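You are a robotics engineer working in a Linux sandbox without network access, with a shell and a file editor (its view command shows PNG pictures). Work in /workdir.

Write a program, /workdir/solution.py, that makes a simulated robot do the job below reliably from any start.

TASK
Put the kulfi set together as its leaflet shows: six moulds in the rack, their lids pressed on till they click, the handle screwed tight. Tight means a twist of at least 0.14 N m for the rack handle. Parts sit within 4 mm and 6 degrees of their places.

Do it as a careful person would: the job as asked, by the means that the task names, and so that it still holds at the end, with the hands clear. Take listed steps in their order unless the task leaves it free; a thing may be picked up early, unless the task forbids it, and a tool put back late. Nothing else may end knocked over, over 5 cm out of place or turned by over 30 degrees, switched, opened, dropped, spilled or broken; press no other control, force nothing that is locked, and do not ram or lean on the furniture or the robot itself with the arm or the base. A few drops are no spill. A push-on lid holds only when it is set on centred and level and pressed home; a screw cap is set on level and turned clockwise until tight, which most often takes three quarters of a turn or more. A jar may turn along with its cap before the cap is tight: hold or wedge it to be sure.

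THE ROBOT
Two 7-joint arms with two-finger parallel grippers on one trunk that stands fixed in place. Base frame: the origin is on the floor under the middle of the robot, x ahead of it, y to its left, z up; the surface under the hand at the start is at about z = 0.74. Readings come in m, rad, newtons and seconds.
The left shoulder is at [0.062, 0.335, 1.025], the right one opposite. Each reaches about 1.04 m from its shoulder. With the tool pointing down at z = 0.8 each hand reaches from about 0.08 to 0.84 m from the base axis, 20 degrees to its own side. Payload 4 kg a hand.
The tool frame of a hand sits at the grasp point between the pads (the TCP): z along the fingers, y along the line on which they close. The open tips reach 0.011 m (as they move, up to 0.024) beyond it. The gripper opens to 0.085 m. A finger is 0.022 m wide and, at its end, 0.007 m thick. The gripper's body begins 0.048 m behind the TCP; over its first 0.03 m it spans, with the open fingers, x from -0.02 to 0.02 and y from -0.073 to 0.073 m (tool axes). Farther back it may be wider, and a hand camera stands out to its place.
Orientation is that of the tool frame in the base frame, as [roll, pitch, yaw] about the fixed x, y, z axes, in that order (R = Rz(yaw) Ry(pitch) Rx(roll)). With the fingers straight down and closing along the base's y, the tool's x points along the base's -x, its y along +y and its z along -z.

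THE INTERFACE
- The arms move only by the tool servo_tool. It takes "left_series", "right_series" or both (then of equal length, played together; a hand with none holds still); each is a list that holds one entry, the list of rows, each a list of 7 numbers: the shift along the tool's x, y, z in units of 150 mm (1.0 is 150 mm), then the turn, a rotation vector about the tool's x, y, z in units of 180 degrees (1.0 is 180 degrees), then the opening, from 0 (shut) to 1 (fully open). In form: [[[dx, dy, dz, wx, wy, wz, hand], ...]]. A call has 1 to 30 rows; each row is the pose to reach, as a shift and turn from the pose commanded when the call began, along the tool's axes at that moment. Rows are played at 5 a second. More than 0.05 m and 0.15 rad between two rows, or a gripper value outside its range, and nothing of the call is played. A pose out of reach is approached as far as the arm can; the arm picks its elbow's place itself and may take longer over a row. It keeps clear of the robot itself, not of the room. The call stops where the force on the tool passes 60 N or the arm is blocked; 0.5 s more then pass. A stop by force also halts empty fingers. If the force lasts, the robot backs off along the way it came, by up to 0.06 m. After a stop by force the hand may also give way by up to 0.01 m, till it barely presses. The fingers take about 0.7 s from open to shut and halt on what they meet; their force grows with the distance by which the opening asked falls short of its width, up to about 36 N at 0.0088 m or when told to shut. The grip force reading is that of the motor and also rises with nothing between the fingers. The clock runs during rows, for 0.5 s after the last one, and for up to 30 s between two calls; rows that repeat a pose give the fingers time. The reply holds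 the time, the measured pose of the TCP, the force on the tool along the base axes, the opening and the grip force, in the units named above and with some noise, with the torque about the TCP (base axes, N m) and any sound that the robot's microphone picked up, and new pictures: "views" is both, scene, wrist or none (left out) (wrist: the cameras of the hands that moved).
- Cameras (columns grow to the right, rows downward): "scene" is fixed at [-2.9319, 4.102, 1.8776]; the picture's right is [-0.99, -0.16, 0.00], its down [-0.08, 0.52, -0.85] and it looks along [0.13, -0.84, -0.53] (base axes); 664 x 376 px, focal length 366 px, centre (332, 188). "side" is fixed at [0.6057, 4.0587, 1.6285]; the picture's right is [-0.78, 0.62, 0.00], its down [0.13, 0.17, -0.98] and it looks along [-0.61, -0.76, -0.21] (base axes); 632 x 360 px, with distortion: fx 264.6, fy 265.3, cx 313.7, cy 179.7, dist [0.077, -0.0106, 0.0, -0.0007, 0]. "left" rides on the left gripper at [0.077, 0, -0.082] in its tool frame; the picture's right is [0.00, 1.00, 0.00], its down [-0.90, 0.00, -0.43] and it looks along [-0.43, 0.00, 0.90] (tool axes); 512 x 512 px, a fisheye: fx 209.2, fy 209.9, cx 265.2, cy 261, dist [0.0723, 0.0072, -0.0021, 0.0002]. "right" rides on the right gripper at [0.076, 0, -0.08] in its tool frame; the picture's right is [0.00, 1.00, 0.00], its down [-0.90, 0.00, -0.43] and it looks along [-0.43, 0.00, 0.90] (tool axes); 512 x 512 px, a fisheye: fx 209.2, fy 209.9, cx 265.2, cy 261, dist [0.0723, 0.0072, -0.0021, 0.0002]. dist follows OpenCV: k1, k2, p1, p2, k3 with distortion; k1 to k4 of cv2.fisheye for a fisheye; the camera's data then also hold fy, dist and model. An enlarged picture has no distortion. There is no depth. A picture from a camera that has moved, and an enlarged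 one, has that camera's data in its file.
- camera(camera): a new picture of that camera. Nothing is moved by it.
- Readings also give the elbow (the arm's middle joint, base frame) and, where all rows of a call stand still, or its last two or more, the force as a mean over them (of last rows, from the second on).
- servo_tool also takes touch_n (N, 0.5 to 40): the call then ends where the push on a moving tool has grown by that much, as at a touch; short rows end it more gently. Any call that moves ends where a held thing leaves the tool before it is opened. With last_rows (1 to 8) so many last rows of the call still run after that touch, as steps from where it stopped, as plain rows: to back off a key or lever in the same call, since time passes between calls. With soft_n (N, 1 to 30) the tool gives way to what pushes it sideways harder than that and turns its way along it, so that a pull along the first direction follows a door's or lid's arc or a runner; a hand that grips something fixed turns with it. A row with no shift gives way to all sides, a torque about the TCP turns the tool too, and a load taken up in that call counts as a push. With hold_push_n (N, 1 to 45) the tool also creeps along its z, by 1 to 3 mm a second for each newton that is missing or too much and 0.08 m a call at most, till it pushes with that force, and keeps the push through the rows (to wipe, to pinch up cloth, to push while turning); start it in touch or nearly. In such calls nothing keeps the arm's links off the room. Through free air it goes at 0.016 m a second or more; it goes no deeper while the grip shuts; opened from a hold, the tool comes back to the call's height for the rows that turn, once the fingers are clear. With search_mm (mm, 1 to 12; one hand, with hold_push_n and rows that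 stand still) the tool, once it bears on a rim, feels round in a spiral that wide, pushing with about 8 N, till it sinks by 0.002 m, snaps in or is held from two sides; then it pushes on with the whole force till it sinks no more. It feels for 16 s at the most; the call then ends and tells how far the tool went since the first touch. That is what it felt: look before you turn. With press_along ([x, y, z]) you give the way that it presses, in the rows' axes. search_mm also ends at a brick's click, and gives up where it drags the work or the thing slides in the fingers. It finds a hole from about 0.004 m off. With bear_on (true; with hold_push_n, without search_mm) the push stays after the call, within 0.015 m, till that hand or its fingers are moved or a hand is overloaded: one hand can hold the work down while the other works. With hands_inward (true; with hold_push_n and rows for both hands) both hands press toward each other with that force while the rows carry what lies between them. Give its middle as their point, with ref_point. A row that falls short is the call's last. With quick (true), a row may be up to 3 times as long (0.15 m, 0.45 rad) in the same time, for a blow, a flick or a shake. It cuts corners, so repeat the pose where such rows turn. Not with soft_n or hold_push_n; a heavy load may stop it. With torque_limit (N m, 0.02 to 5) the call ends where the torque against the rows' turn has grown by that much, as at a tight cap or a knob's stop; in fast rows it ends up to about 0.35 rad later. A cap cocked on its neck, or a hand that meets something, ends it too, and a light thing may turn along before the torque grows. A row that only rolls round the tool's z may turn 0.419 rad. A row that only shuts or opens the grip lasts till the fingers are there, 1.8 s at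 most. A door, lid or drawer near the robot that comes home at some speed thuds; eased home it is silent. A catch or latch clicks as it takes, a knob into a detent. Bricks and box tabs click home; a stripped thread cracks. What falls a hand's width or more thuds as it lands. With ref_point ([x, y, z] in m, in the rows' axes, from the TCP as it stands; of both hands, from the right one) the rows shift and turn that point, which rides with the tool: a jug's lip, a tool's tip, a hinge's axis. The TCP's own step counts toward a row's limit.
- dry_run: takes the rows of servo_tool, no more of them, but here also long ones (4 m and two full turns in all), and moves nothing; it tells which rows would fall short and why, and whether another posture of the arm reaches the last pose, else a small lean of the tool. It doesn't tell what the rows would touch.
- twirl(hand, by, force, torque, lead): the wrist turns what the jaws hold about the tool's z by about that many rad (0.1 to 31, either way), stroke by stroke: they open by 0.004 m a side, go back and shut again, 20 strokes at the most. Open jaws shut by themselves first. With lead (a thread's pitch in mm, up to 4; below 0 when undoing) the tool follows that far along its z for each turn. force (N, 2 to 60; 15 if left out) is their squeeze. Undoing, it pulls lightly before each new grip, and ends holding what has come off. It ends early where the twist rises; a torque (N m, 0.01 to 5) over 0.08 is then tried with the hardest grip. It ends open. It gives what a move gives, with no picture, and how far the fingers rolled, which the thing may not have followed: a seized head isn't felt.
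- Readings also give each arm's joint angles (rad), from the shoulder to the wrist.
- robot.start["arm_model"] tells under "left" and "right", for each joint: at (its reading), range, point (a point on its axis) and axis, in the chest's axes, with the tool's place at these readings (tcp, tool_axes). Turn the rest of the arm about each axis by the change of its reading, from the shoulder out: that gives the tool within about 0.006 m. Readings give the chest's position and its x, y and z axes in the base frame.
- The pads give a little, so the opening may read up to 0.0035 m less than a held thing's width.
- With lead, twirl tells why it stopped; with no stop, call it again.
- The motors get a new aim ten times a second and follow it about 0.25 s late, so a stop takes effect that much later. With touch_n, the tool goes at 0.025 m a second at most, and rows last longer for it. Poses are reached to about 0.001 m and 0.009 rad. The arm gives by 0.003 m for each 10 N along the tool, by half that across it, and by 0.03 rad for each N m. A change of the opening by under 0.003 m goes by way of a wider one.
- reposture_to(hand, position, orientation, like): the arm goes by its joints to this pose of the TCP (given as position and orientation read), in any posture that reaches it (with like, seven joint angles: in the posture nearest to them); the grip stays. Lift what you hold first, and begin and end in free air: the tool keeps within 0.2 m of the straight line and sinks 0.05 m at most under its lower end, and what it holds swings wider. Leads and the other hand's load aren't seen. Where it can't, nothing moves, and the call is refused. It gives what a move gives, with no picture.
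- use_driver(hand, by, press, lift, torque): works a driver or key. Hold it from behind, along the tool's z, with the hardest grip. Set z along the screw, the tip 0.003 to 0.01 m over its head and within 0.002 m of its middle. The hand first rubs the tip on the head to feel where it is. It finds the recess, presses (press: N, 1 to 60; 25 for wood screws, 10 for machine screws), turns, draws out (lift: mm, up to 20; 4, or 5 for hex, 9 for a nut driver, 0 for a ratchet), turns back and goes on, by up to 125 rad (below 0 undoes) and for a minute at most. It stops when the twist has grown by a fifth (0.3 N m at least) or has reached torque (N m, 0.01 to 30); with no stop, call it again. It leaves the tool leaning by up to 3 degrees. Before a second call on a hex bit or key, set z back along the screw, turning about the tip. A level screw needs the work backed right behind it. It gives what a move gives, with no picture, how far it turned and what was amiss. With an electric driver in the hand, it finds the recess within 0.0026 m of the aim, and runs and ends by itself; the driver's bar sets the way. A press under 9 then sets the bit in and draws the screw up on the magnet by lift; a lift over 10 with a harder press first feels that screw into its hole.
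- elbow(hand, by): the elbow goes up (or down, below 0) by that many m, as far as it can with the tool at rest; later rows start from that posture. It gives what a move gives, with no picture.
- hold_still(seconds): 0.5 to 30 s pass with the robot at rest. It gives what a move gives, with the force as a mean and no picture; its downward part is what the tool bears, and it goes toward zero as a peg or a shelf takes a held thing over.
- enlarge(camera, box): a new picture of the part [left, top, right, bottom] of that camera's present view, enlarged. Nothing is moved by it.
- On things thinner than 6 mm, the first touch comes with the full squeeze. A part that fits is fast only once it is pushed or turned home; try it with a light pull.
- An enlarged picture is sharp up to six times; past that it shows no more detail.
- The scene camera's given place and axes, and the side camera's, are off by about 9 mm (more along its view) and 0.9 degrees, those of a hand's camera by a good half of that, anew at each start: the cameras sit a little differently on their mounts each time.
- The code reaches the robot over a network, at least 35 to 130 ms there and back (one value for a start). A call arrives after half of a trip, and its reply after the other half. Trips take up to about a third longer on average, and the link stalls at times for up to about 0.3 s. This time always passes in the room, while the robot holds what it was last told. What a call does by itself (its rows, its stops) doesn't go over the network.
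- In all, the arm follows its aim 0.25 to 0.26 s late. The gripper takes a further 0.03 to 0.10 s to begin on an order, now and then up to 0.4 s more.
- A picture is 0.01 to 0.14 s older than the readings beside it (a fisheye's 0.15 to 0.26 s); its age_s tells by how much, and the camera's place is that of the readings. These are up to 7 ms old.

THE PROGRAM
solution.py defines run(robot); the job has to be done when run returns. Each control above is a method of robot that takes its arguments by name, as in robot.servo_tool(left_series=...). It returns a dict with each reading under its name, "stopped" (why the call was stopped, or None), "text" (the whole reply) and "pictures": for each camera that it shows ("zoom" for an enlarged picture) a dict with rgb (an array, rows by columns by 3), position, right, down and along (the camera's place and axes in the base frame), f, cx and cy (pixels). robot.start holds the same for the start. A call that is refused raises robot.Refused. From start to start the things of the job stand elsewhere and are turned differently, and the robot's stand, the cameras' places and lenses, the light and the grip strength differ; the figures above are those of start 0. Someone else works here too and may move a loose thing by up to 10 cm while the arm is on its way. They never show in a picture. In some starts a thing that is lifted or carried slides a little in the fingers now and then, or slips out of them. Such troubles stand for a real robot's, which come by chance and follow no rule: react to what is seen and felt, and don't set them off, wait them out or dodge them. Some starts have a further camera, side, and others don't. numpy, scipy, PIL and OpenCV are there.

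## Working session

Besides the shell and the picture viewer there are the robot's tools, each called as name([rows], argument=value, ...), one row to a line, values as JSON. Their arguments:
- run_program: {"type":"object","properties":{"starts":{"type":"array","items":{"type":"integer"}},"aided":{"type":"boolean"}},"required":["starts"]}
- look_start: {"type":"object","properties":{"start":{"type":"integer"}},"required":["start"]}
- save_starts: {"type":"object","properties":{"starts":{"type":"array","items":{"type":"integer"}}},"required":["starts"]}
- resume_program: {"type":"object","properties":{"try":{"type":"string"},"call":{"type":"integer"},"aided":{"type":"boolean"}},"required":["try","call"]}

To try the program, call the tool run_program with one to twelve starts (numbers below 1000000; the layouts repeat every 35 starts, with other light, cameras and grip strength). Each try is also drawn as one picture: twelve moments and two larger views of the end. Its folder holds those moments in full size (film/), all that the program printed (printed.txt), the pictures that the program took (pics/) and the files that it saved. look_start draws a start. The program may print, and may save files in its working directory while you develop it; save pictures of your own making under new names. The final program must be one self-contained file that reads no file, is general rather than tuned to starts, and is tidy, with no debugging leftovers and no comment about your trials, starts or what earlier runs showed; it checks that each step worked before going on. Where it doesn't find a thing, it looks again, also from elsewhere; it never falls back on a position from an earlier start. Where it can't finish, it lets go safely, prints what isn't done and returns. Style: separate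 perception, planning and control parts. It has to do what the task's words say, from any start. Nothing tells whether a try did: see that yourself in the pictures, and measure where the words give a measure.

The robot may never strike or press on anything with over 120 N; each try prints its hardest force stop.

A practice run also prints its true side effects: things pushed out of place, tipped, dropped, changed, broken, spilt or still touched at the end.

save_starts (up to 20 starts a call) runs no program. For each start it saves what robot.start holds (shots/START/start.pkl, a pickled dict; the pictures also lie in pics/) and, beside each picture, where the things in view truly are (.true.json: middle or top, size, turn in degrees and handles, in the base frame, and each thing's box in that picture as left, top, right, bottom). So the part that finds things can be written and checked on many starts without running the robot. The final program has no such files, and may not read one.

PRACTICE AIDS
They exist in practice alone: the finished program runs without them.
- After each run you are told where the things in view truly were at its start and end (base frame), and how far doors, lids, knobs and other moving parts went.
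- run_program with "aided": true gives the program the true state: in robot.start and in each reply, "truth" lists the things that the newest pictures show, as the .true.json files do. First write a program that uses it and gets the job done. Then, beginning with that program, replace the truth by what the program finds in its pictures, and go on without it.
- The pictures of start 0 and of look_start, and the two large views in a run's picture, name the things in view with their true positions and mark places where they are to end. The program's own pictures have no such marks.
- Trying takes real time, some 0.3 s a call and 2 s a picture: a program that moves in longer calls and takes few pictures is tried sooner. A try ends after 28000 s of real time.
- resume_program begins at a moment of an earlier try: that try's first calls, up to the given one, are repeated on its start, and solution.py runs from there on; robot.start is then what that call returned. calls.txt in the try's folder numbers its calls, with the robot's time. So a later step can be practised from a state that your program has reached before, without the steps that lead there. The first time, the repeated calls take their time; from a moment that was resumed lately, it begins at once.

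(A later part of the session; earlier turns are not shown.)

run_program(starts=[105,108,110,111,112,114,117,118,119,121,122,123])

```text
start 105: the program ran to its end; ended at 1218 s after 608 calls; force stops 0; side effects: none; picture: runs/022_start105/film.png
truly, at the start (base frame, m): kulfi rack middle [0.646, -0.131, 0.773], turned -94.0 degrees; kulfi mould middle [0.506, 0.003, 0.752], turned 157.0 degrees; kulfi mould middle [0.57, -0.325, 0.752], turned -33.0 degrees; kulfi mould middle [0.602, 0.036, 0.752], turned 166.0 degrees; kulfi mould middle [0.664, -0.322, 0.752], turned -19.0 degrees; kulfi mould middle [0.683, 0.101, 0.752], turned 140.0 degrees; kulfi mould middle [0.74, -0.349, 0.752], turned -9.0 degrees; green mould lid middle [0.497, -0.087, 0.747], turned 172.0 degrees; yellow mould lid middle [0.458, -0.293, 0.747], turned 173.0 degrees; pink mould lid middle [0.443, 0.127, 0.747], turned 158.0 degrees; green mould lid middle [0.827, -0.231, 0.747], turned 144.0 degrees; yellow mould lid middle [0.655, 0.206, 0.747], turned -35.0 degrees; pink mould lid middle [0.868, -0.394, 0.747], turned 40.0 degrees; rack handle middle [0.867, -0.078, 0.783], turned 154.0 degrees
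truly, at the end (base frame, m): kulfi rack middle [0.651, -0.127, 0.773], turned -96.0 degrees; kulfi mould middle [0.699, -0.16, 0.787], turned 68.0 degrees; kulfi mould middle [0.604, -0.094, 0.787], turned -50.0 degrees; kulfi mould middle [0.658, -0.068, 0.787], turned -67.0 degrees; kulfi mould middle [0.645, -0.185, 0.787], turned 41.0 degrees; kulfi mould middle [0.705, -0.104, 0.787], turned -79.0 degrees; kulfi mould middle [0.599, -0.15, 0.787], turned 68.0 degrees; green mould lid middle [0.658, -0.068, 0.829], turned -162.0 degrees; yellow mould lid middle [0.699, -0.16, 0.829], turned -126.0 degrees; pink mould lid middle [0.705, -0.104, 0.829], turned 61.0 degrees; green mould lid middle [0.645, -0.185, 0.829], turned 152.0 degrees; yellow mould lid middle [0.604, -0.094, 0.829], turned -85.0 degrees; pink mould lid middle [0.599, -0.15, 0.829], turned 5.0 degrees; rack handle middle [0.651, -0.127, 0.837], turned 118.0 degrees
3  0. ]
   load 0.9 [-1.5 -0.2  0.3] [0.7 0.  0. ]
   rack 0.75 [ 0.3 -0.3  0. ] 1.2
   seat mould 5 0.77 [ 0.8 -0.5  0. ]
   load 0.9 [-0.   0.1 -0.2] [-0.   0.2  0. ]
   press True [-0.2  0.7  0.2] [-1.4  0.4  4.5]
   seat lid 5 0.85 [ 0.7 -0.1  0.6]
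right picks pink lid at [ 0.869 -0.394  0.747] slant 20 tilt 0.0 cost 2.22
   part 0.8 [-0.1 -0.7  0. ]
   load 0.91 [-0.2  0.1  0.1] [ 0.2 -0.1  0.1]
   rack 0.78 [-0.9  0.8  0. ] 0.4
   seat mould 2 0.91 [ 1.4  0.4 -0.2]
   load 0.84 [ 0.2 -0.1 -0.2] [-0.1  0.1 -0. ]
   press True [ 0.7  0.4 -0.1] [-2.1 -0.2  6.5]
   seat lid 2 0.91 [ 1.5  0.3 -0.1]
right picks handle at [ 0.867 -0.077  0.783] slant 28 tilt 0.0 cost 0.96
   part 0.87 [ 0.3 -0.4  0. ]
   load 0.8 [-1.2  0.2 -0.8] [ 1.2 -0.7  0.7]
   rack 0.82 [ 0.6 -0.7  0. ] 1.2
   load 0.76 [-0.2 -0.1  0.1] [ 0.2 -0.2  0.1]
   stud [ 0.1 -0.1  3.6] [0.3 0.5 0.5]
   search [-1.4  6.5 -0.8] [-2.1 -0.1  1.6]
   seat handle None 0.31 [-0.1  1.  -0.3]
Looking again, since no handle is to be seen in its place.
   rack quality 0.23 0.68
   rack 0.75 [-0.1 -0.   0. ] 0.4
   hole 0 0.37 0.9 'lid';   hole 1 0.25 0.88 'lid';   hole 2 0.2 0.89 'lid';   hole 3 0.22 0.87 'lid';   hole 4 0.33 0.91 'lid';   hole 5 0.3 0.91 'lid';   handle 0.93 False
   survey -0.49199999999999977 [ 0.6473 -0.126   0.74  ] [] 0
   rack 0.81 [0.7 0.3 0. ] 0.7
   hold left [ 0.3  0.2 -0.9] [-3.5  3.4 11.8] [ 0.9163 -0.0823 -0.392 ] [ 0.7  1.2 -0.6  1.7  2.2  1.4 -2.6]
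   stroke (0, array([-0.2588,  0.9659,  0.    ]), np.float64(2.8000000000000003)) [ 0.3  0.8 -0.   0.8  0.   1.5 -0.1]
   rack 0.76 [-0.3 -0.3  0. ] 1.3
   turn 1.0 1.0 left 2.82 3 twist -0.039 [-0.1 -0.3  0.2]
   turn 1.04 1.03 left 2.78 2 twist 0.036 [-3.6 -0.1  1.4]
   turn 1.08 1.07 left 2.74 1 twist 0.074 [-6.3 -0.3  2.3]
   turn 1.12 1.12 left 2.7 0 twist 0.133 [-6.3  1.7  1.1]
   turn 1.16 1.16 left 2.66 0 twist 0.117 [-3.6  2.9  1.3]
   turn 1.2 1.19 left 2.62 0 twist 0.108 [-5.5  4.8  0.5]
   turn 1.24 1.24 left 2.58 0 twist 0.133 [-6.7  4.2  2.2]
   turn 1.28 1.28 left 2.54 0 twist 0.142 [-4.5  3.3  0.6]
   turn 1.32 1.32 left 2.5 0 twist 0.105 [-3.4  3.7  2.7]
   turn 1.36 1.36 left 2.45 3 twist 0.025 [-0.2  0.7  0.5]
   turn 1.4 1.4 left 2.41 2 twist 0.174 [-1.3 -1.7 -0.4]
   turn 1.44 1.45 left 2.37 1 twist 0.179 [-2.  -3.3 -0.4]
   turn 1.48 1.48 left 2.33 0 twist 0.176 [-3.6 -3.5  0.4]
   turn 1.52 1.52 left 2.29 0 twist 0.311 [-4.7 -3.7  0. ]
Done; the handle was tightened with 0.31 N m.
real 1875 s, cpu 168 s

start 108: the program ran to its end; ended at 1032 s after 546 calls; force stops 0; side effects: none; picture: runs/022_start108/film.png
truly, at the start (base frame, m): kulfi rack middle [0.618, -0.113, 0.773], turned -92.0 degrees; kulfi mould middle [0.424, -0.071, 0.752], turned 140.0 degrees; kulfi mould middle [0.524, -0.283, 0.752], turned -31.0 degrees; kulfi mould middle [0.551, 0.066, 0.752], turned 140.0 degrees; kulfi mould middle [0.618, -0.303, 0.752], turned -14.0 degrees; kulfi mould middle [0.708, 0.054, 0.752], turned 146.0 degrees; kulfi mould middle [0.696, -0.273, 0.752], turned -27.0 degrees; green mould lid middle [0.803, 0.072, 0.747], turned 7.0 degrees; yellow mould lid middle [0.436, -0.326, 0.747], turned -86.0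 degrees; pink mould lid middle [0.698, 0.173, 0.747], turned 103.0 degrees; green mould lid middle [0.748, -0.407, 0.747], turned 63.0 degrees; yellow mould lid middle [0.803, 0.181, 0.747], turned -27.0 degrees; pink mould lid middle [0.764, -0.281, 0.747], turned -24.0 degrees; rack handle middle [0.784, -0.085, 0.783], turned 53.0 degrees; pan support middle [0.595, 0.38, 0.766], turned -90.0 degrees; crown cover middle [0.715, 0.255, 0.747], turned -90.0 degrees
truly, at the end (base frame, m): kulfi rack middle [0.618, -0.113, 0.773], turned -93.0 degrees; kulfi mould middle [0.671, -0.087, 0.787], turned -49.0 degrees; kulfi mould middle [0.667, -0.145, 0.787], turned 70.0 degrees; kulfi mould middle [0.622, -0.056, 0.787], turned -79.0 degrees; kulfi mould middle [0.567, -0.139, 0.787], turned -33.0 degrees; kulfi mould middle [0.614, -0.171, 0.787], turned 11.0 degrees; kulfi mould middle [0.57, -0.083, 0.787], turned -49.0 degrees; green mould lid middle [0.614, -0.171, 0.829], turned -11.0 degrees; yellow mould lid middle [0.667, -0.145, 0.829], turned -30.0 degrees; pink mould lid middle [0.567, -0.139, 0.829], turned 116.0 degrees; green mould lid middle [0.623, -0.056, 0.829], turned 90.0 degrees; yellow mould lid middle [0.57, -0.083, 0.829], turned -92.0 degrees; pink mould lid middle [0.671, -0.087, 0.829], turned 48.0 degrees; rack handle middle [0.618, -0.113, 0.837], turned 65.0 degrees; pan support middle [0.595, 0.38, 0.766], turned -90.0 degrees
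-0.7  6.9]
   seat lid 4 0.94 [0.3 0.1 0.1]
left picks yellow lid at [0.803 0.18  0.747] slant 10 tilt 0.0 cost 1.91
   part 0.8 [-0.7  1.5  0. ]
   load 0.81 [-1.7  0.1  0.1] [ 0.8 -0.5  0.2]
   rack 0.82 [-0.5 -0.8  0. ] 0.4
   seat mould 1 0.76 [ 0.2 -0.3 -0.2]
   load 0.92 [ 0.  -0.2  0.8] [-0.1 -0.1 -0. ]
   press True [ 0.1 -1.1 -0.5] [-0.7  0.9  5.6]
   seat lid 1 0.89 [ 0.  -1.4 -0.3]
right picks pink lid at [ 0.764 -0.281  0.747] slant 0 tilt 0.0 cost 0.91
   part 0.85 [ 0.8 -0.1  0. ]
   load 0.91 [ 0.1 -0.1 -1.5] [ 1.2 -0.1  0. ]
   rack 0.78 [0.2 0.7 0. ] 0.3
   seat mould 5 0.71 [ 0.4 -1.1 -0.1]
   load 0.87 [-0.1 -0.3 -0.2] [ 0.2 -0.   0. ]
   press True [-0.6 -0.5  0.2] [ 1.  -1.2  3.7]
   seat lid 5 0.85 [ 0.2 -1.3  0.4]
left picks pink lid at [0.698 0.171 0.747] slant 0 tilt 0.0 cost 1.81
   part 0.83 [0.1 0.9 0. ]
   load 0.91 [-0.8 -0.1  0.3] [ 0.2 -0.2  0. ]
   rack 0.77 [ 0.3 -0.5  0. ] 0.1
   seat mould 2 0.69 [ 0.1  0.4 -0.3]
   load 0.9 [ 0.  -0.1  3.2] [0.2 0.1 0. ]
   press True [ 0.   0.3 -0.2] [0.  1.2 6.6]
   seat lid 2 0.87 [ 0.1 -0.5  0. ]
right picks handle at [ 0.784 -0.086  0.783] slant 10 tilt 0.0 cost 0.82
   part 0.85 [0.4 0.8 0. ]
   load 0.91 [ 0.4 -0.3 -0.7] [-0.   0.4  0. ]
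   rack 0.86 [-0.2  0.2  0. ] 0.8
   load 0.8 [-0.1 -0.2  0. ] [-0.  0. -0.]
   stud [0.1 0.7 0.1] [0.1 0.3 0.5]
   seat handle None 0.89 [-0.2  0.  -0.1]
   rack 0.69 [-0.3  0.   0. ] 0.7
   hold left [ 0.1  1.3 -0.8] [-2.1  0.3 10.9] [-0.2459 -0.884  -0.3975] [-0.1  1.6 -1.1  0.7  0.   1.3  1.8]
   stroke (0, array([-0.5  ,  0.866,  0.   ]), np.float64(3.0000000000000004)) [ 0.4  0.8 -0.   0.9  0.   1.5  0.1]
   rack 0.75 [ 0.5 -0.4  0. ] 0.1
   turn 1.3 1.3 left 2.92 3 twist -0.09 [ 0.7 -0.2 -0.1]
   turn 1.34 1.33 left 2.88 2 twist 0.06 [-2.4  2.5  2.6]
   turn 1.38 1.38 left 2.84 1 twist 0.067 [-2.   2.2  0.4]
   turn 1.42 1.41 left 2.8 0 twist 0.07 [0.4 0.5 2.8]
   turn 1.44 1.44 left 2.77 3 twist -0.116 [1.1 0.  0.1]
   turn 1.48 1.47 left 2.73 2 twist 0.077 [ 0.3 -0.2  0.1]
   turn 1.52 1.53 left 2.69 1 twist 0.134 [1.1 1.2 0.2]
   turn 1.56 1.56 left 2.65 0 twist 0.15 [0.1 1.6 0.3]
   turn 1.6 1.6 left 2.61 0 twist 0.132 [-2.5 -0.2  1.9]
   turn 1.64 1.64 left 2.57 0 twist 0.189 [-0.7 -2.1  1.8]
   turn 1.68 1.68 left 2.53 0 twist 0.153 [ 0.1 -0.3 -1. ]
   turn 1.72 1.73 left 2.49 0 twist 0.189 [-2.8  1.4  0.8]
   turn 1.76 1.76 left 2.45 0 twist 0.255 [-3.5  1.5 -0.6]
Done; the handle was tightened with 0.25 N m.
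real 1576 s, cpu 123 s

start 110: the program ran to its end; ended at 1034 s after 557 calls; force stops 0; side effects: none; picture: runs/022_start110/film.png
truly, at the start (base frame, m): kulfi rack middle [0.62, -0.173, 0.773], turned -88.0 degrees; kulfi mould middle [0.449, -0.014, 0.752], turned 175.0 degrees; kulfi mould middle [0.485, -0.38, 0.752], turned -32.0 degrees; kulfi mould middle [0.575, 0.018, 0.752], turned 153.0 degrees; kulfi mould middle [0.6, -0.361, 0.752], turned 7.0 degrees; kulfi mould middle [0.66, -0.009, 0.752], turned 169.0 degrees; kulfi mould middle [0.692, -0.399, 0.752], turned -10.0 degrees; green mould lid middle [0.67, 0.086, 0.747], turned 169.0 degrees; yellow mould lid middle [0.763, -0.319, 0.747], turned -6.0 degrees; pink mould lid middle [0.773, -0.118, 0.747], turned 76.0 degrees; green mould lid middle [0.423, -0.18, 0.747], turned 34.0 degrees; yellow mould lid middle [0.487, 0.076, 0.747], turned -5.0 degrees; pink mould lid middle [0.618, -0.485, 0.747], turned 92.0 degrees; rack handle middle [0.399, -0.383, 0.783], turned 46.0 degrees; pan support middle [0.595, 0.33, 0.766], turned -90.0 degrees; crown cover middle [0.715, 0.205, 0.747], turned -90.0 degrees
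truly, at the end (base frame, m): kulfi rack middle [0.62, -0.173, 0.773], turned -89.0 degrees; kulfi mould middle [0.672, -0.2, 0.787], turned 76.0 degrees; kulfi mould middle [0.571, -0.204, 0.787], turned 62.0 degrees; kulfi mould middle [0.668, -0.142, 0.787], turned -74.0 degrees; kulfi mould middle [0.622, -0.232, 0.787], turned 1.0 degrees; kulfi mould middle [0.617, -0.114, 0.787], turned -89.0 degrees; kulfi mould middle [0.568, -0.147, 0.787], turned -43.0 degrees; green mould lid middle [0.617, -0.114, 0.829], turned 141.0 degrees; yellow mould lid middle [0.568, -0.147, 0.829], turned 41.0 degrees; pink mould lid middle [0.668, -0.142, 0.829], turned 138.0 degrees; green mould lid middle [0.622, -0.232, 0.829], turned -8.0 degrees; yellow mould lid middle [0.672, -0.2, 0.829], turned -34.0 degrees; pink mould lid middle [0.571, -0.204, 0.829], turned 121.0 degrees; rack handle middle [0.62, -0.173, 0.837], turned 48.0 degrees; pan support middle [0.595, 0.33, 0.766], turned -90.0 degrees
True [-0.1  0.4  0.3] [-1.1 -0.1  7. ]
   seat lid 4 0.93 [ 0.9  0.5 -0.1]
right picks yellow lid at [ 0.762 -0.319  0.747] slant 0 tilt 0.0 cost 1.38
   part 0.84 [ 0.5 -0.3  0. ]
   load 0.93 [-0.8 -0.2  0.8] [ 0.9 -0.   0. ]
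   rack 0.82 [-0.6 -0.4  0. ] 0.2
   seat mould 1 0.81 [-1.  -0.7 -0.2]
   load 0.88 [-0.3  0.   0.2] [ 0.3 -0.1  0. ]
   press True [1.1 0.7 0.1] [-1.  -0.1  7.4]
   seat lid 1 0.9 [-0.7 -0.8  0. ]
right picks pink lid at [ 0.774 -0.121  0.747] slant 10 tilt 0.0 cost 1.05
   part 0.71 [-0.3  2.7  0. ]
   load 0.84 [ 0.7 -0.2  0.8] [0.9 0.2 0.2]
   rack 0.77 [0.1 0.4 0. ] 0.4
   seat mould 5 0.58 [-1.6  0.1 -0.1]
   load 0.89 [-0.1 -0.1  0.1] [-0.1  0.2 -0. ]
   press True [0.3 1.3 0.2] [-0.8 -1.   7.5]
   seat lid 5 0.81 [-0.8  0.  -0.5]
right picks pink lid at [ 0.618 -0.486  0.747] slant -15 tilt 0.0 cost 2.49
   part 0.82 [0.3 0.1 0. ]
   load 0.85 [ 0.1 -0.1  0.8] [-0.4  0.1  0.1]
   rack 0.79 [ 0.2 -0.2  0. ] 0.2
   seat mould 2 0.8 [ 0.7 -1.  -0.2]
   load 0.9 [-0.3 -0.  -0.4] [ 0.7 -0.1 -0.2]
   press True [0.8 1.4 0.2] [-3.7 -0.3  9.3]
   seat lid 2 0.79 [ 0.7 -0.6  0.6]
right picks handle at [ 0.399 -0.383  0.783] slant 0 tilt 0.0 cost 0.65
   part 0.79 [-0.2  0.2  0. ]
   load 0.78 [ 0.7 -0.2  0. ] [-0.2 -0.5  0. ]
   rack 0.79 [-0.1 -0.1  0. ] 1.0
   load 0.74 [-0.   0.2 -0. ] [-0.1  0.   0. ]
   stud [-0.4  0.3 -0.2] [-1.1  0.   0.6]
   seat handle None 0.85 [-0.3 -0.3 -0. ]
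   rack 0.8 [-0.3 -0.3  0. ] 0.7
   hold left [ 1.6 -0.2 -0.9] [-2.1  1.1 11.3] [-0.293  -0.8725 -0.391 ] [ 0.   1.6 -1.   0.5 -0.2  1.4  1.8]
   stroke (0, array([-0.2588,  0.9659,  0.    ]), np.float64(3.0000000000000004)) [ 0.3  0.7 -0.   1.   0.   1.4 -0. ]
   rack 0.74 [ 0.5 -0.4  0. ] 0.7
   turn 1.34 1.35 left 2.87 3 twist 0.046 [ 0.6 -0.1  0.2]
   turn 1.38 1.38 left 2.83 2 twist 0.069 [ 1.3  0.7 -0.2]
   turn 1.42 1.43 left 2.79 1 twist 0.114 [-2.   1.4  0.1]
   turn 1.46 1.46 left 2.75 0 twist 0.133 [0.  0.3 0.2]
   turn 1.5 1.5 left 2.71 0 twist 0.133 [ 0.3 -0.6  0.4]
   turn 1.54 1.54 left 2.67 0 twist 0.15 [ 1.6 -0.1  0.5]
   turn 1.58 1.58 left 2.63 0 twist 0.168 [-2.6 -0.7 -0.8]
   turn 1.62 1.62 left 2.59 0 twist 0.191 [-2.8  0.2 -0.4]
   turn 1.66 1.66 left 2.55 0 twist 0.183 [-0.6  2.4 -0.6]
   turn 1.7 1.7 left 2.51 0 twist 0.213 [-2.4  0.8  0.1]
   turn 1.74 1.74 left 2.47 0 twist 0.147 [-0.1  0.1  0.3]
   turn 1.78 1.79 left 2.43 0 twist 0.233 [-2.8 -0.4  0.7]
Done; the handle was tightened with 0.23 N m.
real 1572 s, cpu 126 s

start 111: the program ran to its end; ended at 1215 s after 602 calls; force stops 0; side effects: none; picture: runs/022_start111/film.png
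truly, at the start (base frame, m): kulfi rack middle [0.499, -0.181, 0.773], turned -91.0 degrees; kulfi mould middle [0.434, -0.022, 0.752], turned -166.0 degrees; kulfi mould middle [0.474, -0.36, 0.752], turned -23.0 degrees; kulfi mould middle [0.537, 0.011, 0.752], turned 152.0 degrees; kulfi mould middle [0.574, -0.386, 0.752], turned 4.0 degrees; kulfi mould middle [0.615, 0.008, 0.752], turned 135.0 degrees; kulfi mould middle [0.663, -0.359, 0.752], turned -22.0 degrees; green mould lid middle [0.445, 0.201, 0.747], turned 26.0 degrees; yellow mould lid middle [0.786, -0.456, 0.747], turned 159.0 degrees; pink mould lid middle [0.767, 0.007, 0.747], turned -129.0 degrees; green mould lid middle [0.41, -0.517, 0.747], turned -23.0 degrees; yellow mould lid middle [0.779, -0.162, 0.747], turned 139.0 degrees; pink mould lid middle [0.677, -0.244, 0.747], turned -39.0 degrees; rack handle middle [0.768, -0.384, 0.783], turned -61.0 degrees; pan support middle [0.595, 0.33, 0.766], turned -90.0 degrees; crown cover middle [0.715, 0.205, 0.747], turned -90.0 degrees
truly, at the end (base frame, m): kulfi rack middle [0.5, -0.184, 0.773], turned -91.0 degrees; kulfi mould middle [0.5, -0.125, 0.787], turned -90.0 degrees; kulfi mould middle [0.452, -0.154, 0.787], turned -46.0 degrees; kulfi mould middle [0.552, -0.155, 0.787], turned -90.0 degrees; kulfi mould middle [0.451, -0.213, 0.787], turned 177.0 degrees; kulfi mould middle [0.551, -0.214, 0.787], turned -90.0 degrees; kulfi mould middle [0.501, -0.241, 0.787], turned -18.0 degrees; green mould lid middle [0.5, -0.125, 0.829], turned 10.0 degrees; yellow mould lid middle [0.452, -0.154, 0.829], turned -83.0 degrees; pink mould lid middle [0.451, -0.213, 0.829], turned 171.0 degrees; green mould lid middle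 [0.501, -0.241, 0.829], turned -53.0 degrees; yellow mould lid middle [0.551, -0.214, 0.829], turned 169.0 degrees; pink mould lid middle [0.552, -0.155, 0.829], turned -98.0 degrees; rack handle middle [0.5, -0.184, 0.837], turned -99.0 degrees; pan support middle [0.595, 0.33, 0.766], turned -90.0 degrees
[ 0.4 -0.8  0.4] [ 1.  -0.9  0.2]
   rack 0.8 [-0.6  1.3  0. ] 0.8
   seat mould 4 0.74 [ 1.  -0.3 -0. ]
   load 0.86 [-0.2  0.2  0. ] [0.  0.6 0. ]
   press True [-0.1  0.   0.6] [-0.9 -0.7  5.7]
   seat lid 4 0.93 [ 1.  -0.2 -0.1]
right picks yellow lid at [ 0.784 -0.456  0.747] slant 10 tilt 0.0 cost 2.2
   part 0.8 [ 2.5 -0.1  0. ]
   load 0.88 [ 0.2 -0.2  2. ] [1.  0.2 0.2]
   rack 0.8 [-1.4 -1.8  0. ] 1.5
   seat mould 1 0.67 [ 2.3  1.5 -0.1]
   load 0.87 [-0.4 -0.4 -0.3] [-0.  -0.1 -0. ]
   press True [-0.4 -0.5  0.4] [-0.8  0.7  8.6]
   seat lid 1 0.88 [ 2.   1.  -0.4]
right picks pink lid at [ 0.678 -0.243  0.747] slant 0 tilt 0.0 cost 0.66
   part 0.85 [-1.4 -1.4  0. ]
   load 0.82 [ 1.  -0.5  0.5] [1.5 0.2 0. ]
   rack 0.75 [0.7 1.2 0. ] 0.6
   seat mould 5 0.71 [ 1.4  0.3 -0.1]
   load 0.86 [ 0.3 -0.1 -0. ] [ 0.1 -0.5  0. ]
   press True [ 0.7 -0.1  0.2] [-0.7 -0.1  7.3]
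   seat lid 5 0.9 [ 1.5 -0.   0.1]
left picks pink lid at [0.767 0.007 0.747] slant 20 tilt 0.0 cost 2.18
      near pink lid 0.49
   part 0.81 [-0.6 -0.   0. ]
   load 0.9 [ 0.5 -0.1  0.8] [ 0.6 -0.2  0.2]
   rack 0.8 [-0.2 -0.8  0. ] 2.0
   seat mould 2 0.93 [ 0.6  0.1 -0. ]
   load 0.91 [-0.3  0.3 -0. ] [-0.4 -0.1 -0.1]
   press True [-0.2 -0.7  0.5] [-1.6  0.8  5.9]
   seat lid 2 0.92 [0.6 0.  0.2]
right picks handle at [ 0.768 -0.382  0.783] slant 10 tilt 0.0 cost 1.07
   part 0.9 [-0.6 -0.9  0. ]
   load 0.83 [ 1.5 -0.2 -0.3] [ 0.7 -1.2  0.1]
   rack 0.85 [0.2 0.4 0. ] 2.2
   load 0.72 [-0.  -0.1 -0.4] [0.  0.1 0. ]
   stud [0.9 0.6 0.7] [-0.3  0.9 -0.1]
   seat handle None 0.88 [ 0.3 -0.2  0.1]
   rack 0.82 [ 0.2 -0.5  0. ] 1.0
   hold left [ 2.   0.4 -1.1] [-1.2  2.4 13.1] [-0.4439 -0.8049 -0.3938] [-0.1  1.6 -1.1  0.9  0.   1.2  1.8]
   stroke (0, array([-0.2588,  0.9659,  0.    ]), np.float64(3.0000000000000004)) [ 0.3  0.4 -0.   1.5  0.   1.2 -0.1]
   rack 0.72 [ 0.2 -0.3  0. ] 0.6
   turn 1.29 1.29 left 2.92 3 twist 0.047 [ 1.2  0.  -0.1]
   turn 1.33 1.33 left 2.88 2 twist 0.07 [ 0.1 -0.4 -1.6]
   turn 1.37 1.37 left 2.84 1 twist 0.103 [-1.6 -0.6  0.8]
   turn 1.41 1.41 left 2.8 0 twist 0.117 [-2.7 -1.7  0.4]
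   turn 1.45 1.45 left 2.76 0 twist 0.09 [-4.1 -0.4  2.2]
   turn 1.49 1.49 left 2.72 0 twist 0.107 [-4.3  0.2  2.3]
   turn 1.53 1.53 left 2.68 0 twist 0.156 [-2.8 -0.2  2.1]
   turn 1.57 1.57 left 2.64 0 twist 0.192 [-3.3  0.4  3.5]
   turn 1.61 1.61 left 2.6 0 twist 0.236 [-2.2 -0.2  2.5]
Done; the handle was tightened with 0.24 N m.
real 1799 s, cpu 173 s

start 112: the program ran to its end; ended at 1484 s after 724 calls; force stops 0; side effects: none; picture: runs/022_start112/film.png
truly, at the start (base frame, m): kulfi rack middle [0.65, -0.143, 0.773], turned -89.0 degrees; kulfi mould middle [0.518, 0.047, 0.752], turned -174.0 degrees; kulfi mould middle [0.516, -0.238, 0.752], turned -26.0 degrees; kulfi mould middle [0.611, 0.087, 0.752], turned 142.0 degrees; kulfi mould middle [0.582, -0.316, 0.752], turned -18.0 degrees; kulfi mould middle [0.779, 0.041, 0.752], turned 132.0 degrees; kulfi mould middle [0.787, -0.212, 0.752], turned -37.0 degrees; green mould lid middle [0.527, 0.139, 0.747], turned 113.0 degrees; yellow mould lid middle [0.771, -0.319, 0.747], turned -23.0 degrees; pink mould lid middle [0.755, 0.169, 0.747], turned -164.0 degrees; green mould lid middle [0.354, -0.14, 0.747], turned -133.0 degrees; yellow mould lid middle [0.479, -0.104, 0.747], turned -68.0 degrees; pink mould lid middle [0.767, -0.402, 0.747], turned 126.0 degrees; rack handle middle [0.436, -0.18, 0.783], turned -59.0 degrees
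truly, at the end (base frame, m): kulfi rack middle [0.651, -0.145, 0.773], turned -90.0 degrees; kulfi mould middle [0.6, -0.176, 0.787], turned 14.0 degrees; kulfi mould middle [0.651, -0.205, 0.787], turned -45.0 degrees; kulfi mould middle [0.702, -0.115, 0.787], turned -75.0 degrees; kulfi mould middle [0.601, -0.116, 0.787], turned -32.0 degrees; kulfi mould middle [0.701, -0.173, 0.787], turned 136.0 degrees; kulfi mould middle [0.652, -0.087, 0.787], turned -43.0 degrees; green mould lid middle [0.651, -0.205, 0.829], turned 38.0 degrees; yellow mould lid middle [0.601, -0.116, 0.829], turned 52.0 degrees; pink mould lid middle [0.6, -0.176, 0.829], turned 136.0 degrees; green mould lid middle [0.652, -0.087, 0.829], turned 116.0 degrees; yellow mould lid middle [0.701, -0.173, 0.829], turned -112.0 degrees; pink mould lid middle [0.702, -0.115, 0.829], turned 63.0 degrees; rack handle middle [0.651, -0.145, 0.837], turned -150.0 degrees; pan support middle [0.595, 0.38, 0.766], turned -90.0 degrees
0 tilt 0.0 cost 1.93
   part 0.66 [-2.   0.8  0. ]
   load 0.9 [-0.1 -0.2  1.1] [ 0.7 -0.2  0.1]
   rack 0.84 [ 0.1 -1.1  0. ] 0.8
   seat mould 2 0.75 [-0.4 -1.1  0. ]
   load 0.92 [ 0.  -0.1 -0.1] [0.2 0.1 0. ]
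   press True [ 1.1 -0.7  0.2] [0.1 1.2 5.7]
   seat lid 2 0.89 [-0.3 -1.6  0.4]
right picks handle at [ 0.439 -0.18   0.783] slant 0 tilt 0.0 cost 0.69
   part 0.73 [-3.1  0.8  0. ]
Looking again, since the handle slipped out of the right hand.
   rack quality 0.26 0.75
   rack 0.84 [-0.4  0.1  0. ] 0.2
   hole 0 0.29 0.93 'lid';   hole 1 0.35 0.88 'lid';   hole 2 0.28 0.76 'lid';   hole 3 0.34 0.81 'lid';   hole 4 0.34 0.86 'lid';   hole 5 0.32 0.92 'lid';   handle 0.14 False
   further {}
   survey -0.48999999999999977 [ 0.6498 -0.1432  0.74  ] [('handle', [0.472, -0.172, 0.755])] 0
right picks handle at [ 0.472 -0.172  0.755] slant 110 tilt 0.0 cost 7.95
   part 0.57 [-0.8  3.6  0. ]
   load 0.93 [-0.2 -1.6  0.4] [-0.5  1.   1.3]
   put down at [ 0.457 -0.074  0.772] 6.77
left picks handle at [ 0.46  -0.1    0.755] slant 45 tilt 0.0 cost 1.87
   part 0.66 [ 0.7  1.3 -0. ]
   load 0.72 [-0.5 -0.4 -0.4] [-0.2 -0.  -0.2]
   load 0.81 [ 3.8 -0.4  3.8] [-7.   0.  -5.9]
   rack 0.79 [ 0.3 -0.   0. ] 0.6
   load 0.83 [0.2 0.3 0.1] [-0. -0. -0.]
   stud [-0.2 -0.4  4.7] [-0.1 -0.4  0.8]
   search [ 2.9 -3.7 -0.9] [0.3 0.1 1.2]
   seat handle None 0.87 [ 0.8 -1.3 -0.2]
   rack 0.77 [ 0.9 -1.2  0. ] 0.6
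   hold left [ 0.9 -0.9 -1.1] [-2.5  1.3 12.7] [-0.1818 -0.9018 -0.392 ] [-0.1  1.6 -1.2  0.6  0.   1.2  1.7]
   stroke (0, array([-0.2588,  0.9659,  0.    ]), np.float64(3.0000000000000004)) [ 0.3  0.8 -0.   0.8  0.   1.5 -0. ]
   rack 0.77 [ 0.1 -0.4  0. ] 1.8
   turn 1.3 1.3 left 2.91 3 twist -0.064 [ 1.5 -0.1 -0.7]
   turn 1.34 1.34 left 2.87 2 twist 0.116 [ 0.4 -0.7  0. ]
   turn 1.38 1.38 left 2.83 1 twist 0.096 [ 1.3  0.4 -0.2]
   turn 1.42 1.42 left 2.79 0 twist 0.096 [ 0.1 -0.5 -0.1]
   turn 1.46 1.47 left 2.75 0 twist 0.156 [0.7 1.9 0.2]
   turn 1.5 1.5 left 2.71 0 twist 0.12 [ 0.9 -0.8  0.5]
   turn 1.54 1.54 left 2.67 0 twist 0.139 [0.5 2.2 0.3]
   turn 1.58 1.59 left 2.63 0 twist 0.159 [0.8 2.7 1.7]
   turn 1.62 1.62 left 2.59 0 twist 0.17 [1.  0.6 2.6]
   turn 1.66 1.66 left 2.55 0 twist 0.153 [0.7 0.2 1.5]
   turn 1.7 1.7 left 2.51 0 twist 0.179 [0.8 3.7 2.3]
   turn 1.74 1.75 left 2.47 0 twist 0.183 [1.5 0.2 3.3]
   turn 1.78 1.78 left 2.43 0 twist 0.26 [ 0.4 -0.6  2.7]
Done; the handle was tightened with 0.26 N m.
real 2063 s, cpu 293 s

start 114: the program ran to its end; ended at 1094 s after 562 calls; force stops 0; side effects: none; picture: runs/022_start114/film.png
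truly, at the start (base frame, m): kulfi rack middle [0.567, -0.182, 0.773], turned 74.0 degrees; kulfi mould middle [0.489, -0.006, 0.752], turned 134.0 degrees; kulfi mould middle [0.506, -0.386, 0.752], turned -37.0 degrees; kulfi mould middle [0.615, -0.01, 0.752], turned 174.0 degrees; kulfi mould middle [0.618, -0.351, 0.752], turned -33.0 degrees; kulfi mould middle [0.706, -0.004, 0.752], turned 168.0 degrees; kulfi mould middle [0.728, -0.34, 0.752], turned -32.0 degrees; green mould lid middle [0.729, -0.131, 0.747], turned 29.0 degrees; yellow mould lid middle [0.733, -0.21, 0.747], turned 22.0 degrees; pink mould lid middle [0.478, 0.142, 0.747], turned 164.0 degrees; green mould lid middle [0.416, -0.355, 0.747], turned -49.0 degrees; yellow mould lid middle [0.692, 0.11, 0.747], turned -106.0 degrees; pink mould lid middle [0.737, -0.473, 0.747], turned -119.0 degrees; rack handle middle [0.802, -0.382, 0.783], turned -70.0 degrees; crown cover middle [0.715, 0.205, 0.747], turned -90.0 degrees; pan support middle [0.595, 0.33, 0.766], turned -90.0 degrees
truly, at the end (base frame, m): kulfi rack middle [0.566, -0.182, 0.773], turned 73.0 degrees; kulfi mould middle [0.623, -0.17, 0.787], turned -77.0 degrees; kulfi mould middle [0.526, -0.14, 0.787], turned -45.0 degrees; kulfi mould middle [0.606, -0.226, 0.787], turned 57.0 degrees; kulfi mould middle [0.55, -0.238, 0.787], turned -19.0 degrees; kulfi mould middle [0.585, -0.126, 0.787], turned -79.0 degrees; kulfi mould middle [0.508, -0.195, 0.787], turned -31.0 degrees; green mould lid middle [0.55, -0.238, 0.829], turned -17.0 degrees; yellow mould lid middle [0.606, -0.226, 0.829], turned 35.0 degrees; pink mould lid middle [0.623, -0.17, 0.829], turned -167.0 degrees; green mould lid middle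 [0.585, -0.126, 0.829], turned -6.0 degrees; yellow mould lid middle [0.526, -0.14, 0.829], turned -137.0 degrees; pink mould lid middle [0.508, -0.195, 0.829], turned -90.0 degrees; rack handle middle [0.566, -0.182, 0.837], turned -72.0 degrees; pan support middle [0.595, 0.33, 0.766], turned -90.0 degrees
 press True [ 0.4 -0.4 -0. ] [-0.4  0.3  6.4]
   seat lid 4 0.89 [ 0.8 -0.8 -0.1]
left picks yellow lid at [0.693 0.11  0.747] slant 0 tilt 0.0 cost 1.66
   part 0.84 [-0.2  0.4  0. ]
   load 0.89 [0.3 0.2 0.5] [ 0.3 -0.1  0. ]
   rack 0.85 [-0.1  0.1  0. ] 0.2
   seat mould 1 0.82 [-0.4 -0.9  0.3]
   load 0.95 [-0.2  0.3  0. ] [-0.2  0.1 -0. ]
   press True [-0.3  1.   0.5] [-0.3  0.5  4.5]
   seat lid 1 0.87 [-0.5 -0.4  1.2]
right picks pink lid at [0.476 0.142 0.747] slant 0 tilt 0.0 cost 0.81
   part 0.77 [1.6 0.4 0. ]
   load 0.87 [ 0.7 -0.3 -0.5] [ 1.1 -0.1  0. ]
   rack 0.73 [ 0.3 -0.3  0. ] 0.2
   seat mould 5 0.68 [-0.6 -0.6  0. ]
   load 0.89 [-0.1 -0.1 -0.1] [0.1 0.  0. ]
   press True [ 0.8 -0.4  0.2] [-1.  -0.3  7.1]
   seat lid 5 0.83 [-0.2 -0.5  0. ]
right picks pink lid at [ 0.737 -0.472  0.747] slant 0 tilt 0.0 cost 1.91
   part 0.82 [ 0.1 -1.   0. ]
   load 0.8 [-0.5 -0.2  1.7] [1.3 0.  0. ]
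   rack 0.77 [-0.4  0.5  0. ] 0.2
   seat mould 2 0.68 [-1.3 -0.1 -0.1]
   load 0.88 [ 0.6 -0.1 -0.1] [0.  0.1 0. ]
   press True [0.1 0.1 0.2] [-0.6 -0.4  8.1]
   seat lid 2 0.87 [-1.3 -0.3  0.1]
right picks handle at [ 0.803 -0.382  0.783] slant 10 tilt 0.0 cost 0.7
   part 0.81 [-0.7  0.1  0. ]
   load 0.88 [ 0.2 -0.1  0.9] [-0.1 -0.1 -0. ]
   rack 0.81 [ 0.1 -0.5  0. ] 0.2
   load 0.76 [-0.1 -0.3 -0.2] [-0.1  0.1 -0. ]
   stud [0.6 0.1 0.3] [ 0.  -0.3  0.2]
   seat handle None 0.87 [ 0.2 -0.6 -0.7]
   rack 0.77 [-0.1 -0.1  0. ] 0.3
   hold left [-0.6 -0.7 -1. ] [-1.6  1.1 12.1] [-0.0437 -0.9193 -0.391 ] [-0.3  1.6 -1.3  1.5  0.5  0.4  1.2]
   stroke (0, array([-0.2588,  0.9659,  0.    ]), np.float64(3.0000000000000004)) [ 0.3  0.6 -0.   1.3  0.   1.3 -0. ]
   rack 0.71 [ 0.3 -0.3  0. ] 0.7
   turn 1.31 1.3 left 2.91 3 twist -0.079 [ 0.4 -0.5 -0.5]
   turn 1.35 1.34 left 2.87 2 twist 0.061 [0.4 0.3 0.2]
   turn 1.39 1.39 left 2.83 1 twist 0.119 [-1.7 -1.1  0.4]
   turn 1.43 1.42 left 2.79 0 twist 0.125 [-1.2 -2.4  0.3]
   turn 1.47 1.47 left 2.75 0 twist 0.169 [-1.2 -2.5  0.7]
   turn 1.51 1.5 left 2.71 0 twist 0.166 [-0.8 -3.2  0.1]
   turn 1.55 1.55 left 2.67 0 twist 0.163 [-1.2 -2.5  0. ]
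   turn 1.59 1.59 left 2.63 0 twist 0.164 [ 0.4 -2.7  0.7]
   turn 1.63 1.62 left 2.59 0 twist 0.214 [-1.4 -2.4  0.1]
   turn 1.67 1.67 left 2.55 0 twist 0.181 [-0.4 -2.4  0.5]
   turn 1.71 1.71 left 2.51 0 twist 0.21 [-2.2 -4.4 -0.3]
   turn 1.75 1.74 left 2.47 0 twist 0.257 [-1.1 -2.4  0.1]
Done; the handle was tightened with 0.26 N m.
real 1590 s, cpu 130 s

start 117: the program ran to its end; ended at 1038 s after 555 calls; force stops 0; side effects: none; picture: runs/022_start117/film.png
truly, at the start (base frame, m): kulfi rack middle [0.621, -0.242, 0.773], turned -97.0 degrees; kulfi mould middle [0.513, -0.051, 0.752], turned 161.0 degrees; kulfi mould middle [0.496, -0.43, 0.752], turned -71.0 degrees; kulfi mould middle [0.622, -0.025, 0.752], turned 153.0 degrees; kulfi mould middle [0.61, -0.412, 0.752], turned -32.0 degrees; kulfi mould middle [0.797, -0.163, 0.752], turned 122.0 degrees; kulfi mould middle [0.715, -0.411, 0.752], turned -28.0 degrees; green mould lid middle [0.351, 0.115, 0.747], turned 158.0 degrees; yellow mould lid middle [0.821, -0.402, 0.747], turned 92.0 degrees; pink mould lid middle [0.375, -0.15, 0.747], turned -5.0 degrees; green mould lid middle [0.552, -0.538, 0.747], turned -85.0 degrees; yellow mould lid middle [0.705, 0.082, 0.747], turned 27.0 degrees; pink mould lid middle [0.763, -0.513, 0.747], turned -16.0 degrees; rack handle middle [0.486, -0.197, 0.783], turned -149.0 degrees; crown cover middle [0.715, 0.155, 0.747], turned -90.0 degrees; pan support middle [0.595, 0.28, 0.766], turned -90.0 degrees
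truly, at the end (base frame, m): kulfi rack middle [0.623, -0.243, 0.773], turned -98.0 degrees; kulfi mould middle [0.677, -0.221, 0.787], turned 113.0 degrees; kulfi mould middle [0.631, -0.185, 0.787], turned -53.0 degrees; kulfi mould middle [0.67, -0.278, 0.787], turned 66.0 degrees; kulfi mould middle [0.577, -0.208, 0.787], turned -52.0 degrees; kulfi mould middle [0.569, -0.264, 0.787], turned 52.0 degrees; kulfi mould middle [0.615, -0.3, 0.787], turned 52.0 degrees; green mould lid middle [0.631, -0.185, 0.829], turned 30.0 degrees; yellow mould lid middle [0.67, -0.278, 0.829], turned 130.0 degrees; pink mould lid middle [0.677, -0.221, 0.829], turned -117.0 degrees; green mould lid middle [0.615, -0.3, 0.829], turned -136.0 degrees; yellow mould lid middle [0.577, -0.208, 0.829], turned 5.0 degrees; pink mould lid middle [0.569, -0.264, 0.829], turned -53.0 degrees; rack handle middle [0.623, -0.243, 0.837], turned -141.0 degrees; pan support middle [0.595, 0.28, 0.766], turned -90.0 degrees
 -0.5] [-0.   0.3  0. ]
   press True [0.9 0.8 0.5] [-1.5  0.8  7.8]
   seat lid 4 0.94 [ 1.   0.4 -0.2]
right picks yellow lid at [0.705 0.082 0.747] slant 10 tilt 0.0 cost 1.74
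   part 0.81 [-0.6  0.4  0. ]
   load 0.9 [ 0.3 -0.1  1. ] [0.6 0.2 0.1]
   rack 0.85 [-0.3 -0.3  0. ] 0.1
   seat mould 1 0.86 [ 0.2 -0.1 -0.1]
   load 0.88 [0.1 0.3 0.1] [0.3 0.2 0.1]
   press True [1.9 0.7 0. ] [-0.6  0.1  7.9]
   seat lid 1 0.93 [ 0.6 -0.1 -0. ]
right picks pink lid at [ 0.377 -0.15   0.747] slant 0 tilt 0.0 cost 0.79
   part 0.73 [-0.6 -0.2  0. ]
   load 0.84 [0.5 0.3 0.3] [1.  0.4 0. ]
   rack 0.84 [ 0.1 -0.1  0. ] 0.0
   seat mould 5 0.81 [ 0.6 -0.7  0.1]
   load 0.9 [-0.1 -0.5  0.1] [-0.  0. -0.]
   press True [0.5 1.4 0.2] [-1.9 -0.2  7.6]
   seat lid 5 0.85 [ 1.1 -0.6  0.2]
right picks pink lid at [ 0.762 -0.512  0.747] slant 10 tilt 0.0 cost 1.8
   part 0.8 [ 1.  -0.9  0. ]
   load 0.93 [ 0.6 -0.2  0.2] [0.9 0.4 0.2]
   rack 0.87 [ 0.2 -0.2  0. ] 0.0
   seat mould 2 0.91 [-0.1  1.4 -0.1]
   load 0.85 [-0.3  0.  -0.4] [-0.1  0.  -0. ]
   press True [ 0.8 -0.1  0.5] [-1.6  0.7  8.1]
   seat lid 2 0.94 [0.1 0.3 0.1]
right picks handle at [ 0.487 -0.197  0.783] slant 0 tilt 0.0 cost 0.58
   part 0.8 [-0.4 -0.4  0. ]
   load 0.79 [ 0.   0.2 -0.3] [-0.2 -0.6  0. ]
   rack 0.9 [-0.1  0.5  0. ] 0.1
   load 0.77 [-0.2 -0.1 -0.2] [ 0.   0.1 -0. ]
   stud [ 0.6  0.3 -0.1] [0.1 0.6 0.1]
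   seat handle None 0.89 [0.4 0.4 0. ]
   rack 0.84 [0.9 0.1 0. ] 0.1
   hold left [ 1.2 -0.7 -1. ] [-4.   4.1 11.3] [ 0.9152 -0.111  -0.3874] [ 1.   1.2 -0.3  1.4  1.9  1.2 -2.4]
   stroke (0, array([-0.2588,  0.9659,  0.    ]), np.float64(3.0000000000000004)) [ 0.1  0.7 -0.   1.1  0.   1.4  0.1]
   rack 0.75 [0.1 0.  0. ] 0.0
   turn 1.29 1.28 left 2.93 3 twist -0.064 [1.6 0.4 0.6]
   turn 1.33 1.32 left 2.89 2 twist 0.089 [ 0.9  0.1 -0.6]
   turn 1.37 1.37 left 2.85 1 twist 0.103 [1.2 2.2 0.7]
   turn 1.41 1.41 left 2.81 0 twist 0.096 [ 3.5 -0.4  0.7]
   turn 1.45 1.44 left 2.77 0 twist 0.128 [ 2.2 -1.5  1.3]
   turn 1.49 1.49 left 2.73 0 twist 0.157 [ 3.2 -3.3  1.4]
   turn 1.53 1.52 left 2.69 0 twist 0.22 [ 3.2 -3.3  1.3]
   turn 1.57 1.57 left 2.65 0 twist 0.196 [ 2.3 -3.5  0.7]
   turn 1.61 1.6 left 2.61 0 twist 0.206 [ 1.4 -3.9  0.9]
   turn 1.65 1.65 left 2.57 0 twist 0.223 [ 0.9 -5.6  1.9]
   turn 1.69 1.68 left 2.53 0 twist 0.22 [ 1.3 -5.9  1.6]
   turn 1.73 1.73 left 2.49 0 twist 0.361 [ 2.1 -4.1  1.9]
Done; the handle was tightened with 0.36 N m.
real 1565 s, cpu 123 s

start 118: the program ran to its end; ended at 1160 s after 598 calls; force stops 0; side effects: none; picture: runs/022_start118/film.png
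truly, at the start (base frame, m): kulfi rack middle [0.618, -0.213, 0.773], turned -94.0 degrees; kulfi mould middle [0.576, -0.053, 0.752], turned 136.0 degrees; kulfi mould middle [0.562, -0.404, 0.752], turned -52.0 degrees; kulfi mould middle [0.659, -0.03, 0.752], turned 167.0 degrees; kulfi mould middle [0.655, -0.376, 0.752], turned -7.0 degrees; kulfi mould middle [0.739, -0.049, 0.752], turned 139.0 degrees; kulfi mould middle [0.729, -0.415, 0.752], turned -24.0 degrees; green mould lid middle [0.652, 0.08, 0.747], turned 131.0 degrees; yellow mould lid middle [0.435, -0.258, 0.747], turned -136.0 degrees; pink mould lid middle [0.445, -0.133, 0.747], turned 115.0 degrees; green mould lid middle [0.58, -0.522, 0.747], turned 92.0 degrees; yellow mould lid middle [0.48, -0.047, 0.747], turned -30.0 degrees; pink mould lid middle [0.783, -0.248, 0.747], turned -163.0 degrees; rack handle middle [0.799, -0.186, 0.783], turned 101.0 degrees; gas stove middle [0.696, 0.56, 0.786], turned -90.0 degrees; pan support middle [0.645, 0.28, 0.766], turned -90.0 degrees
truly, at the end (base frame, m): kulfi rack middle [0.618, -0.213, 0.773], turned -96.0 degrees; kulfi mould middle [0.613, -0.271, 0.787], turned 56.0 degrees; kulfi mould middle [0.671, -0.19, 0.787], turned -48.0 degrees; kulfi mould middle [0.572, -0.18, 0.787], turned 10.0 degrees; kulfi mould middle [0.623, -0.157, 0.787], turned -64.0 degrees; kulfi mould middle [0.565, -0.237, 0.787], turned 56.0 degrees; kulfi mould middle [0.666, -0.247, 0.787], turned 71.0 degrees; green mould lid middle [0.623, -0.157, 0.829], turned 82.0 degrees; yellow mould lid middle [0.572, -0.18, 0.829], turned -156.0 degrees; pink mould lid middle [0.671, -0.19, 0.829], turned 145.0 degrees; green mould lid middle [0.613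, -0.271, 0.829], turned 58.0 degrees; yellow mould lid middle [0.666, -0.247, 0.829], turned -49.0 degrees; pink mould lid middle [0.565, -0.237, 0.829], turned -136.0 degrees; rack handle middle [0.618, -0.213, 0.837], turned 82.0 degrees
 [ 2.2 -3.7  0. ] 0.6
   hole 0 0.32 0.88 'lid';   hole 1 0.29 0.89 'lid';   hole 2 0.83 0.34 'mould';   hole 3 0.32 0.84 'lid';   hole 4 0.3 0.87 'lid';   hole 5 0.88 0.18 'mould';   handle 0.14 False
   survey -0.5919999999999999 [ 0.6184 -0.2129  0.74  ] [('pink lid', [0.437, -0.159, 0.747]), ('handle', [0.797, -0.186, 0.783]), ('pink lid', [0.782, -0.25, 0.747])] 26
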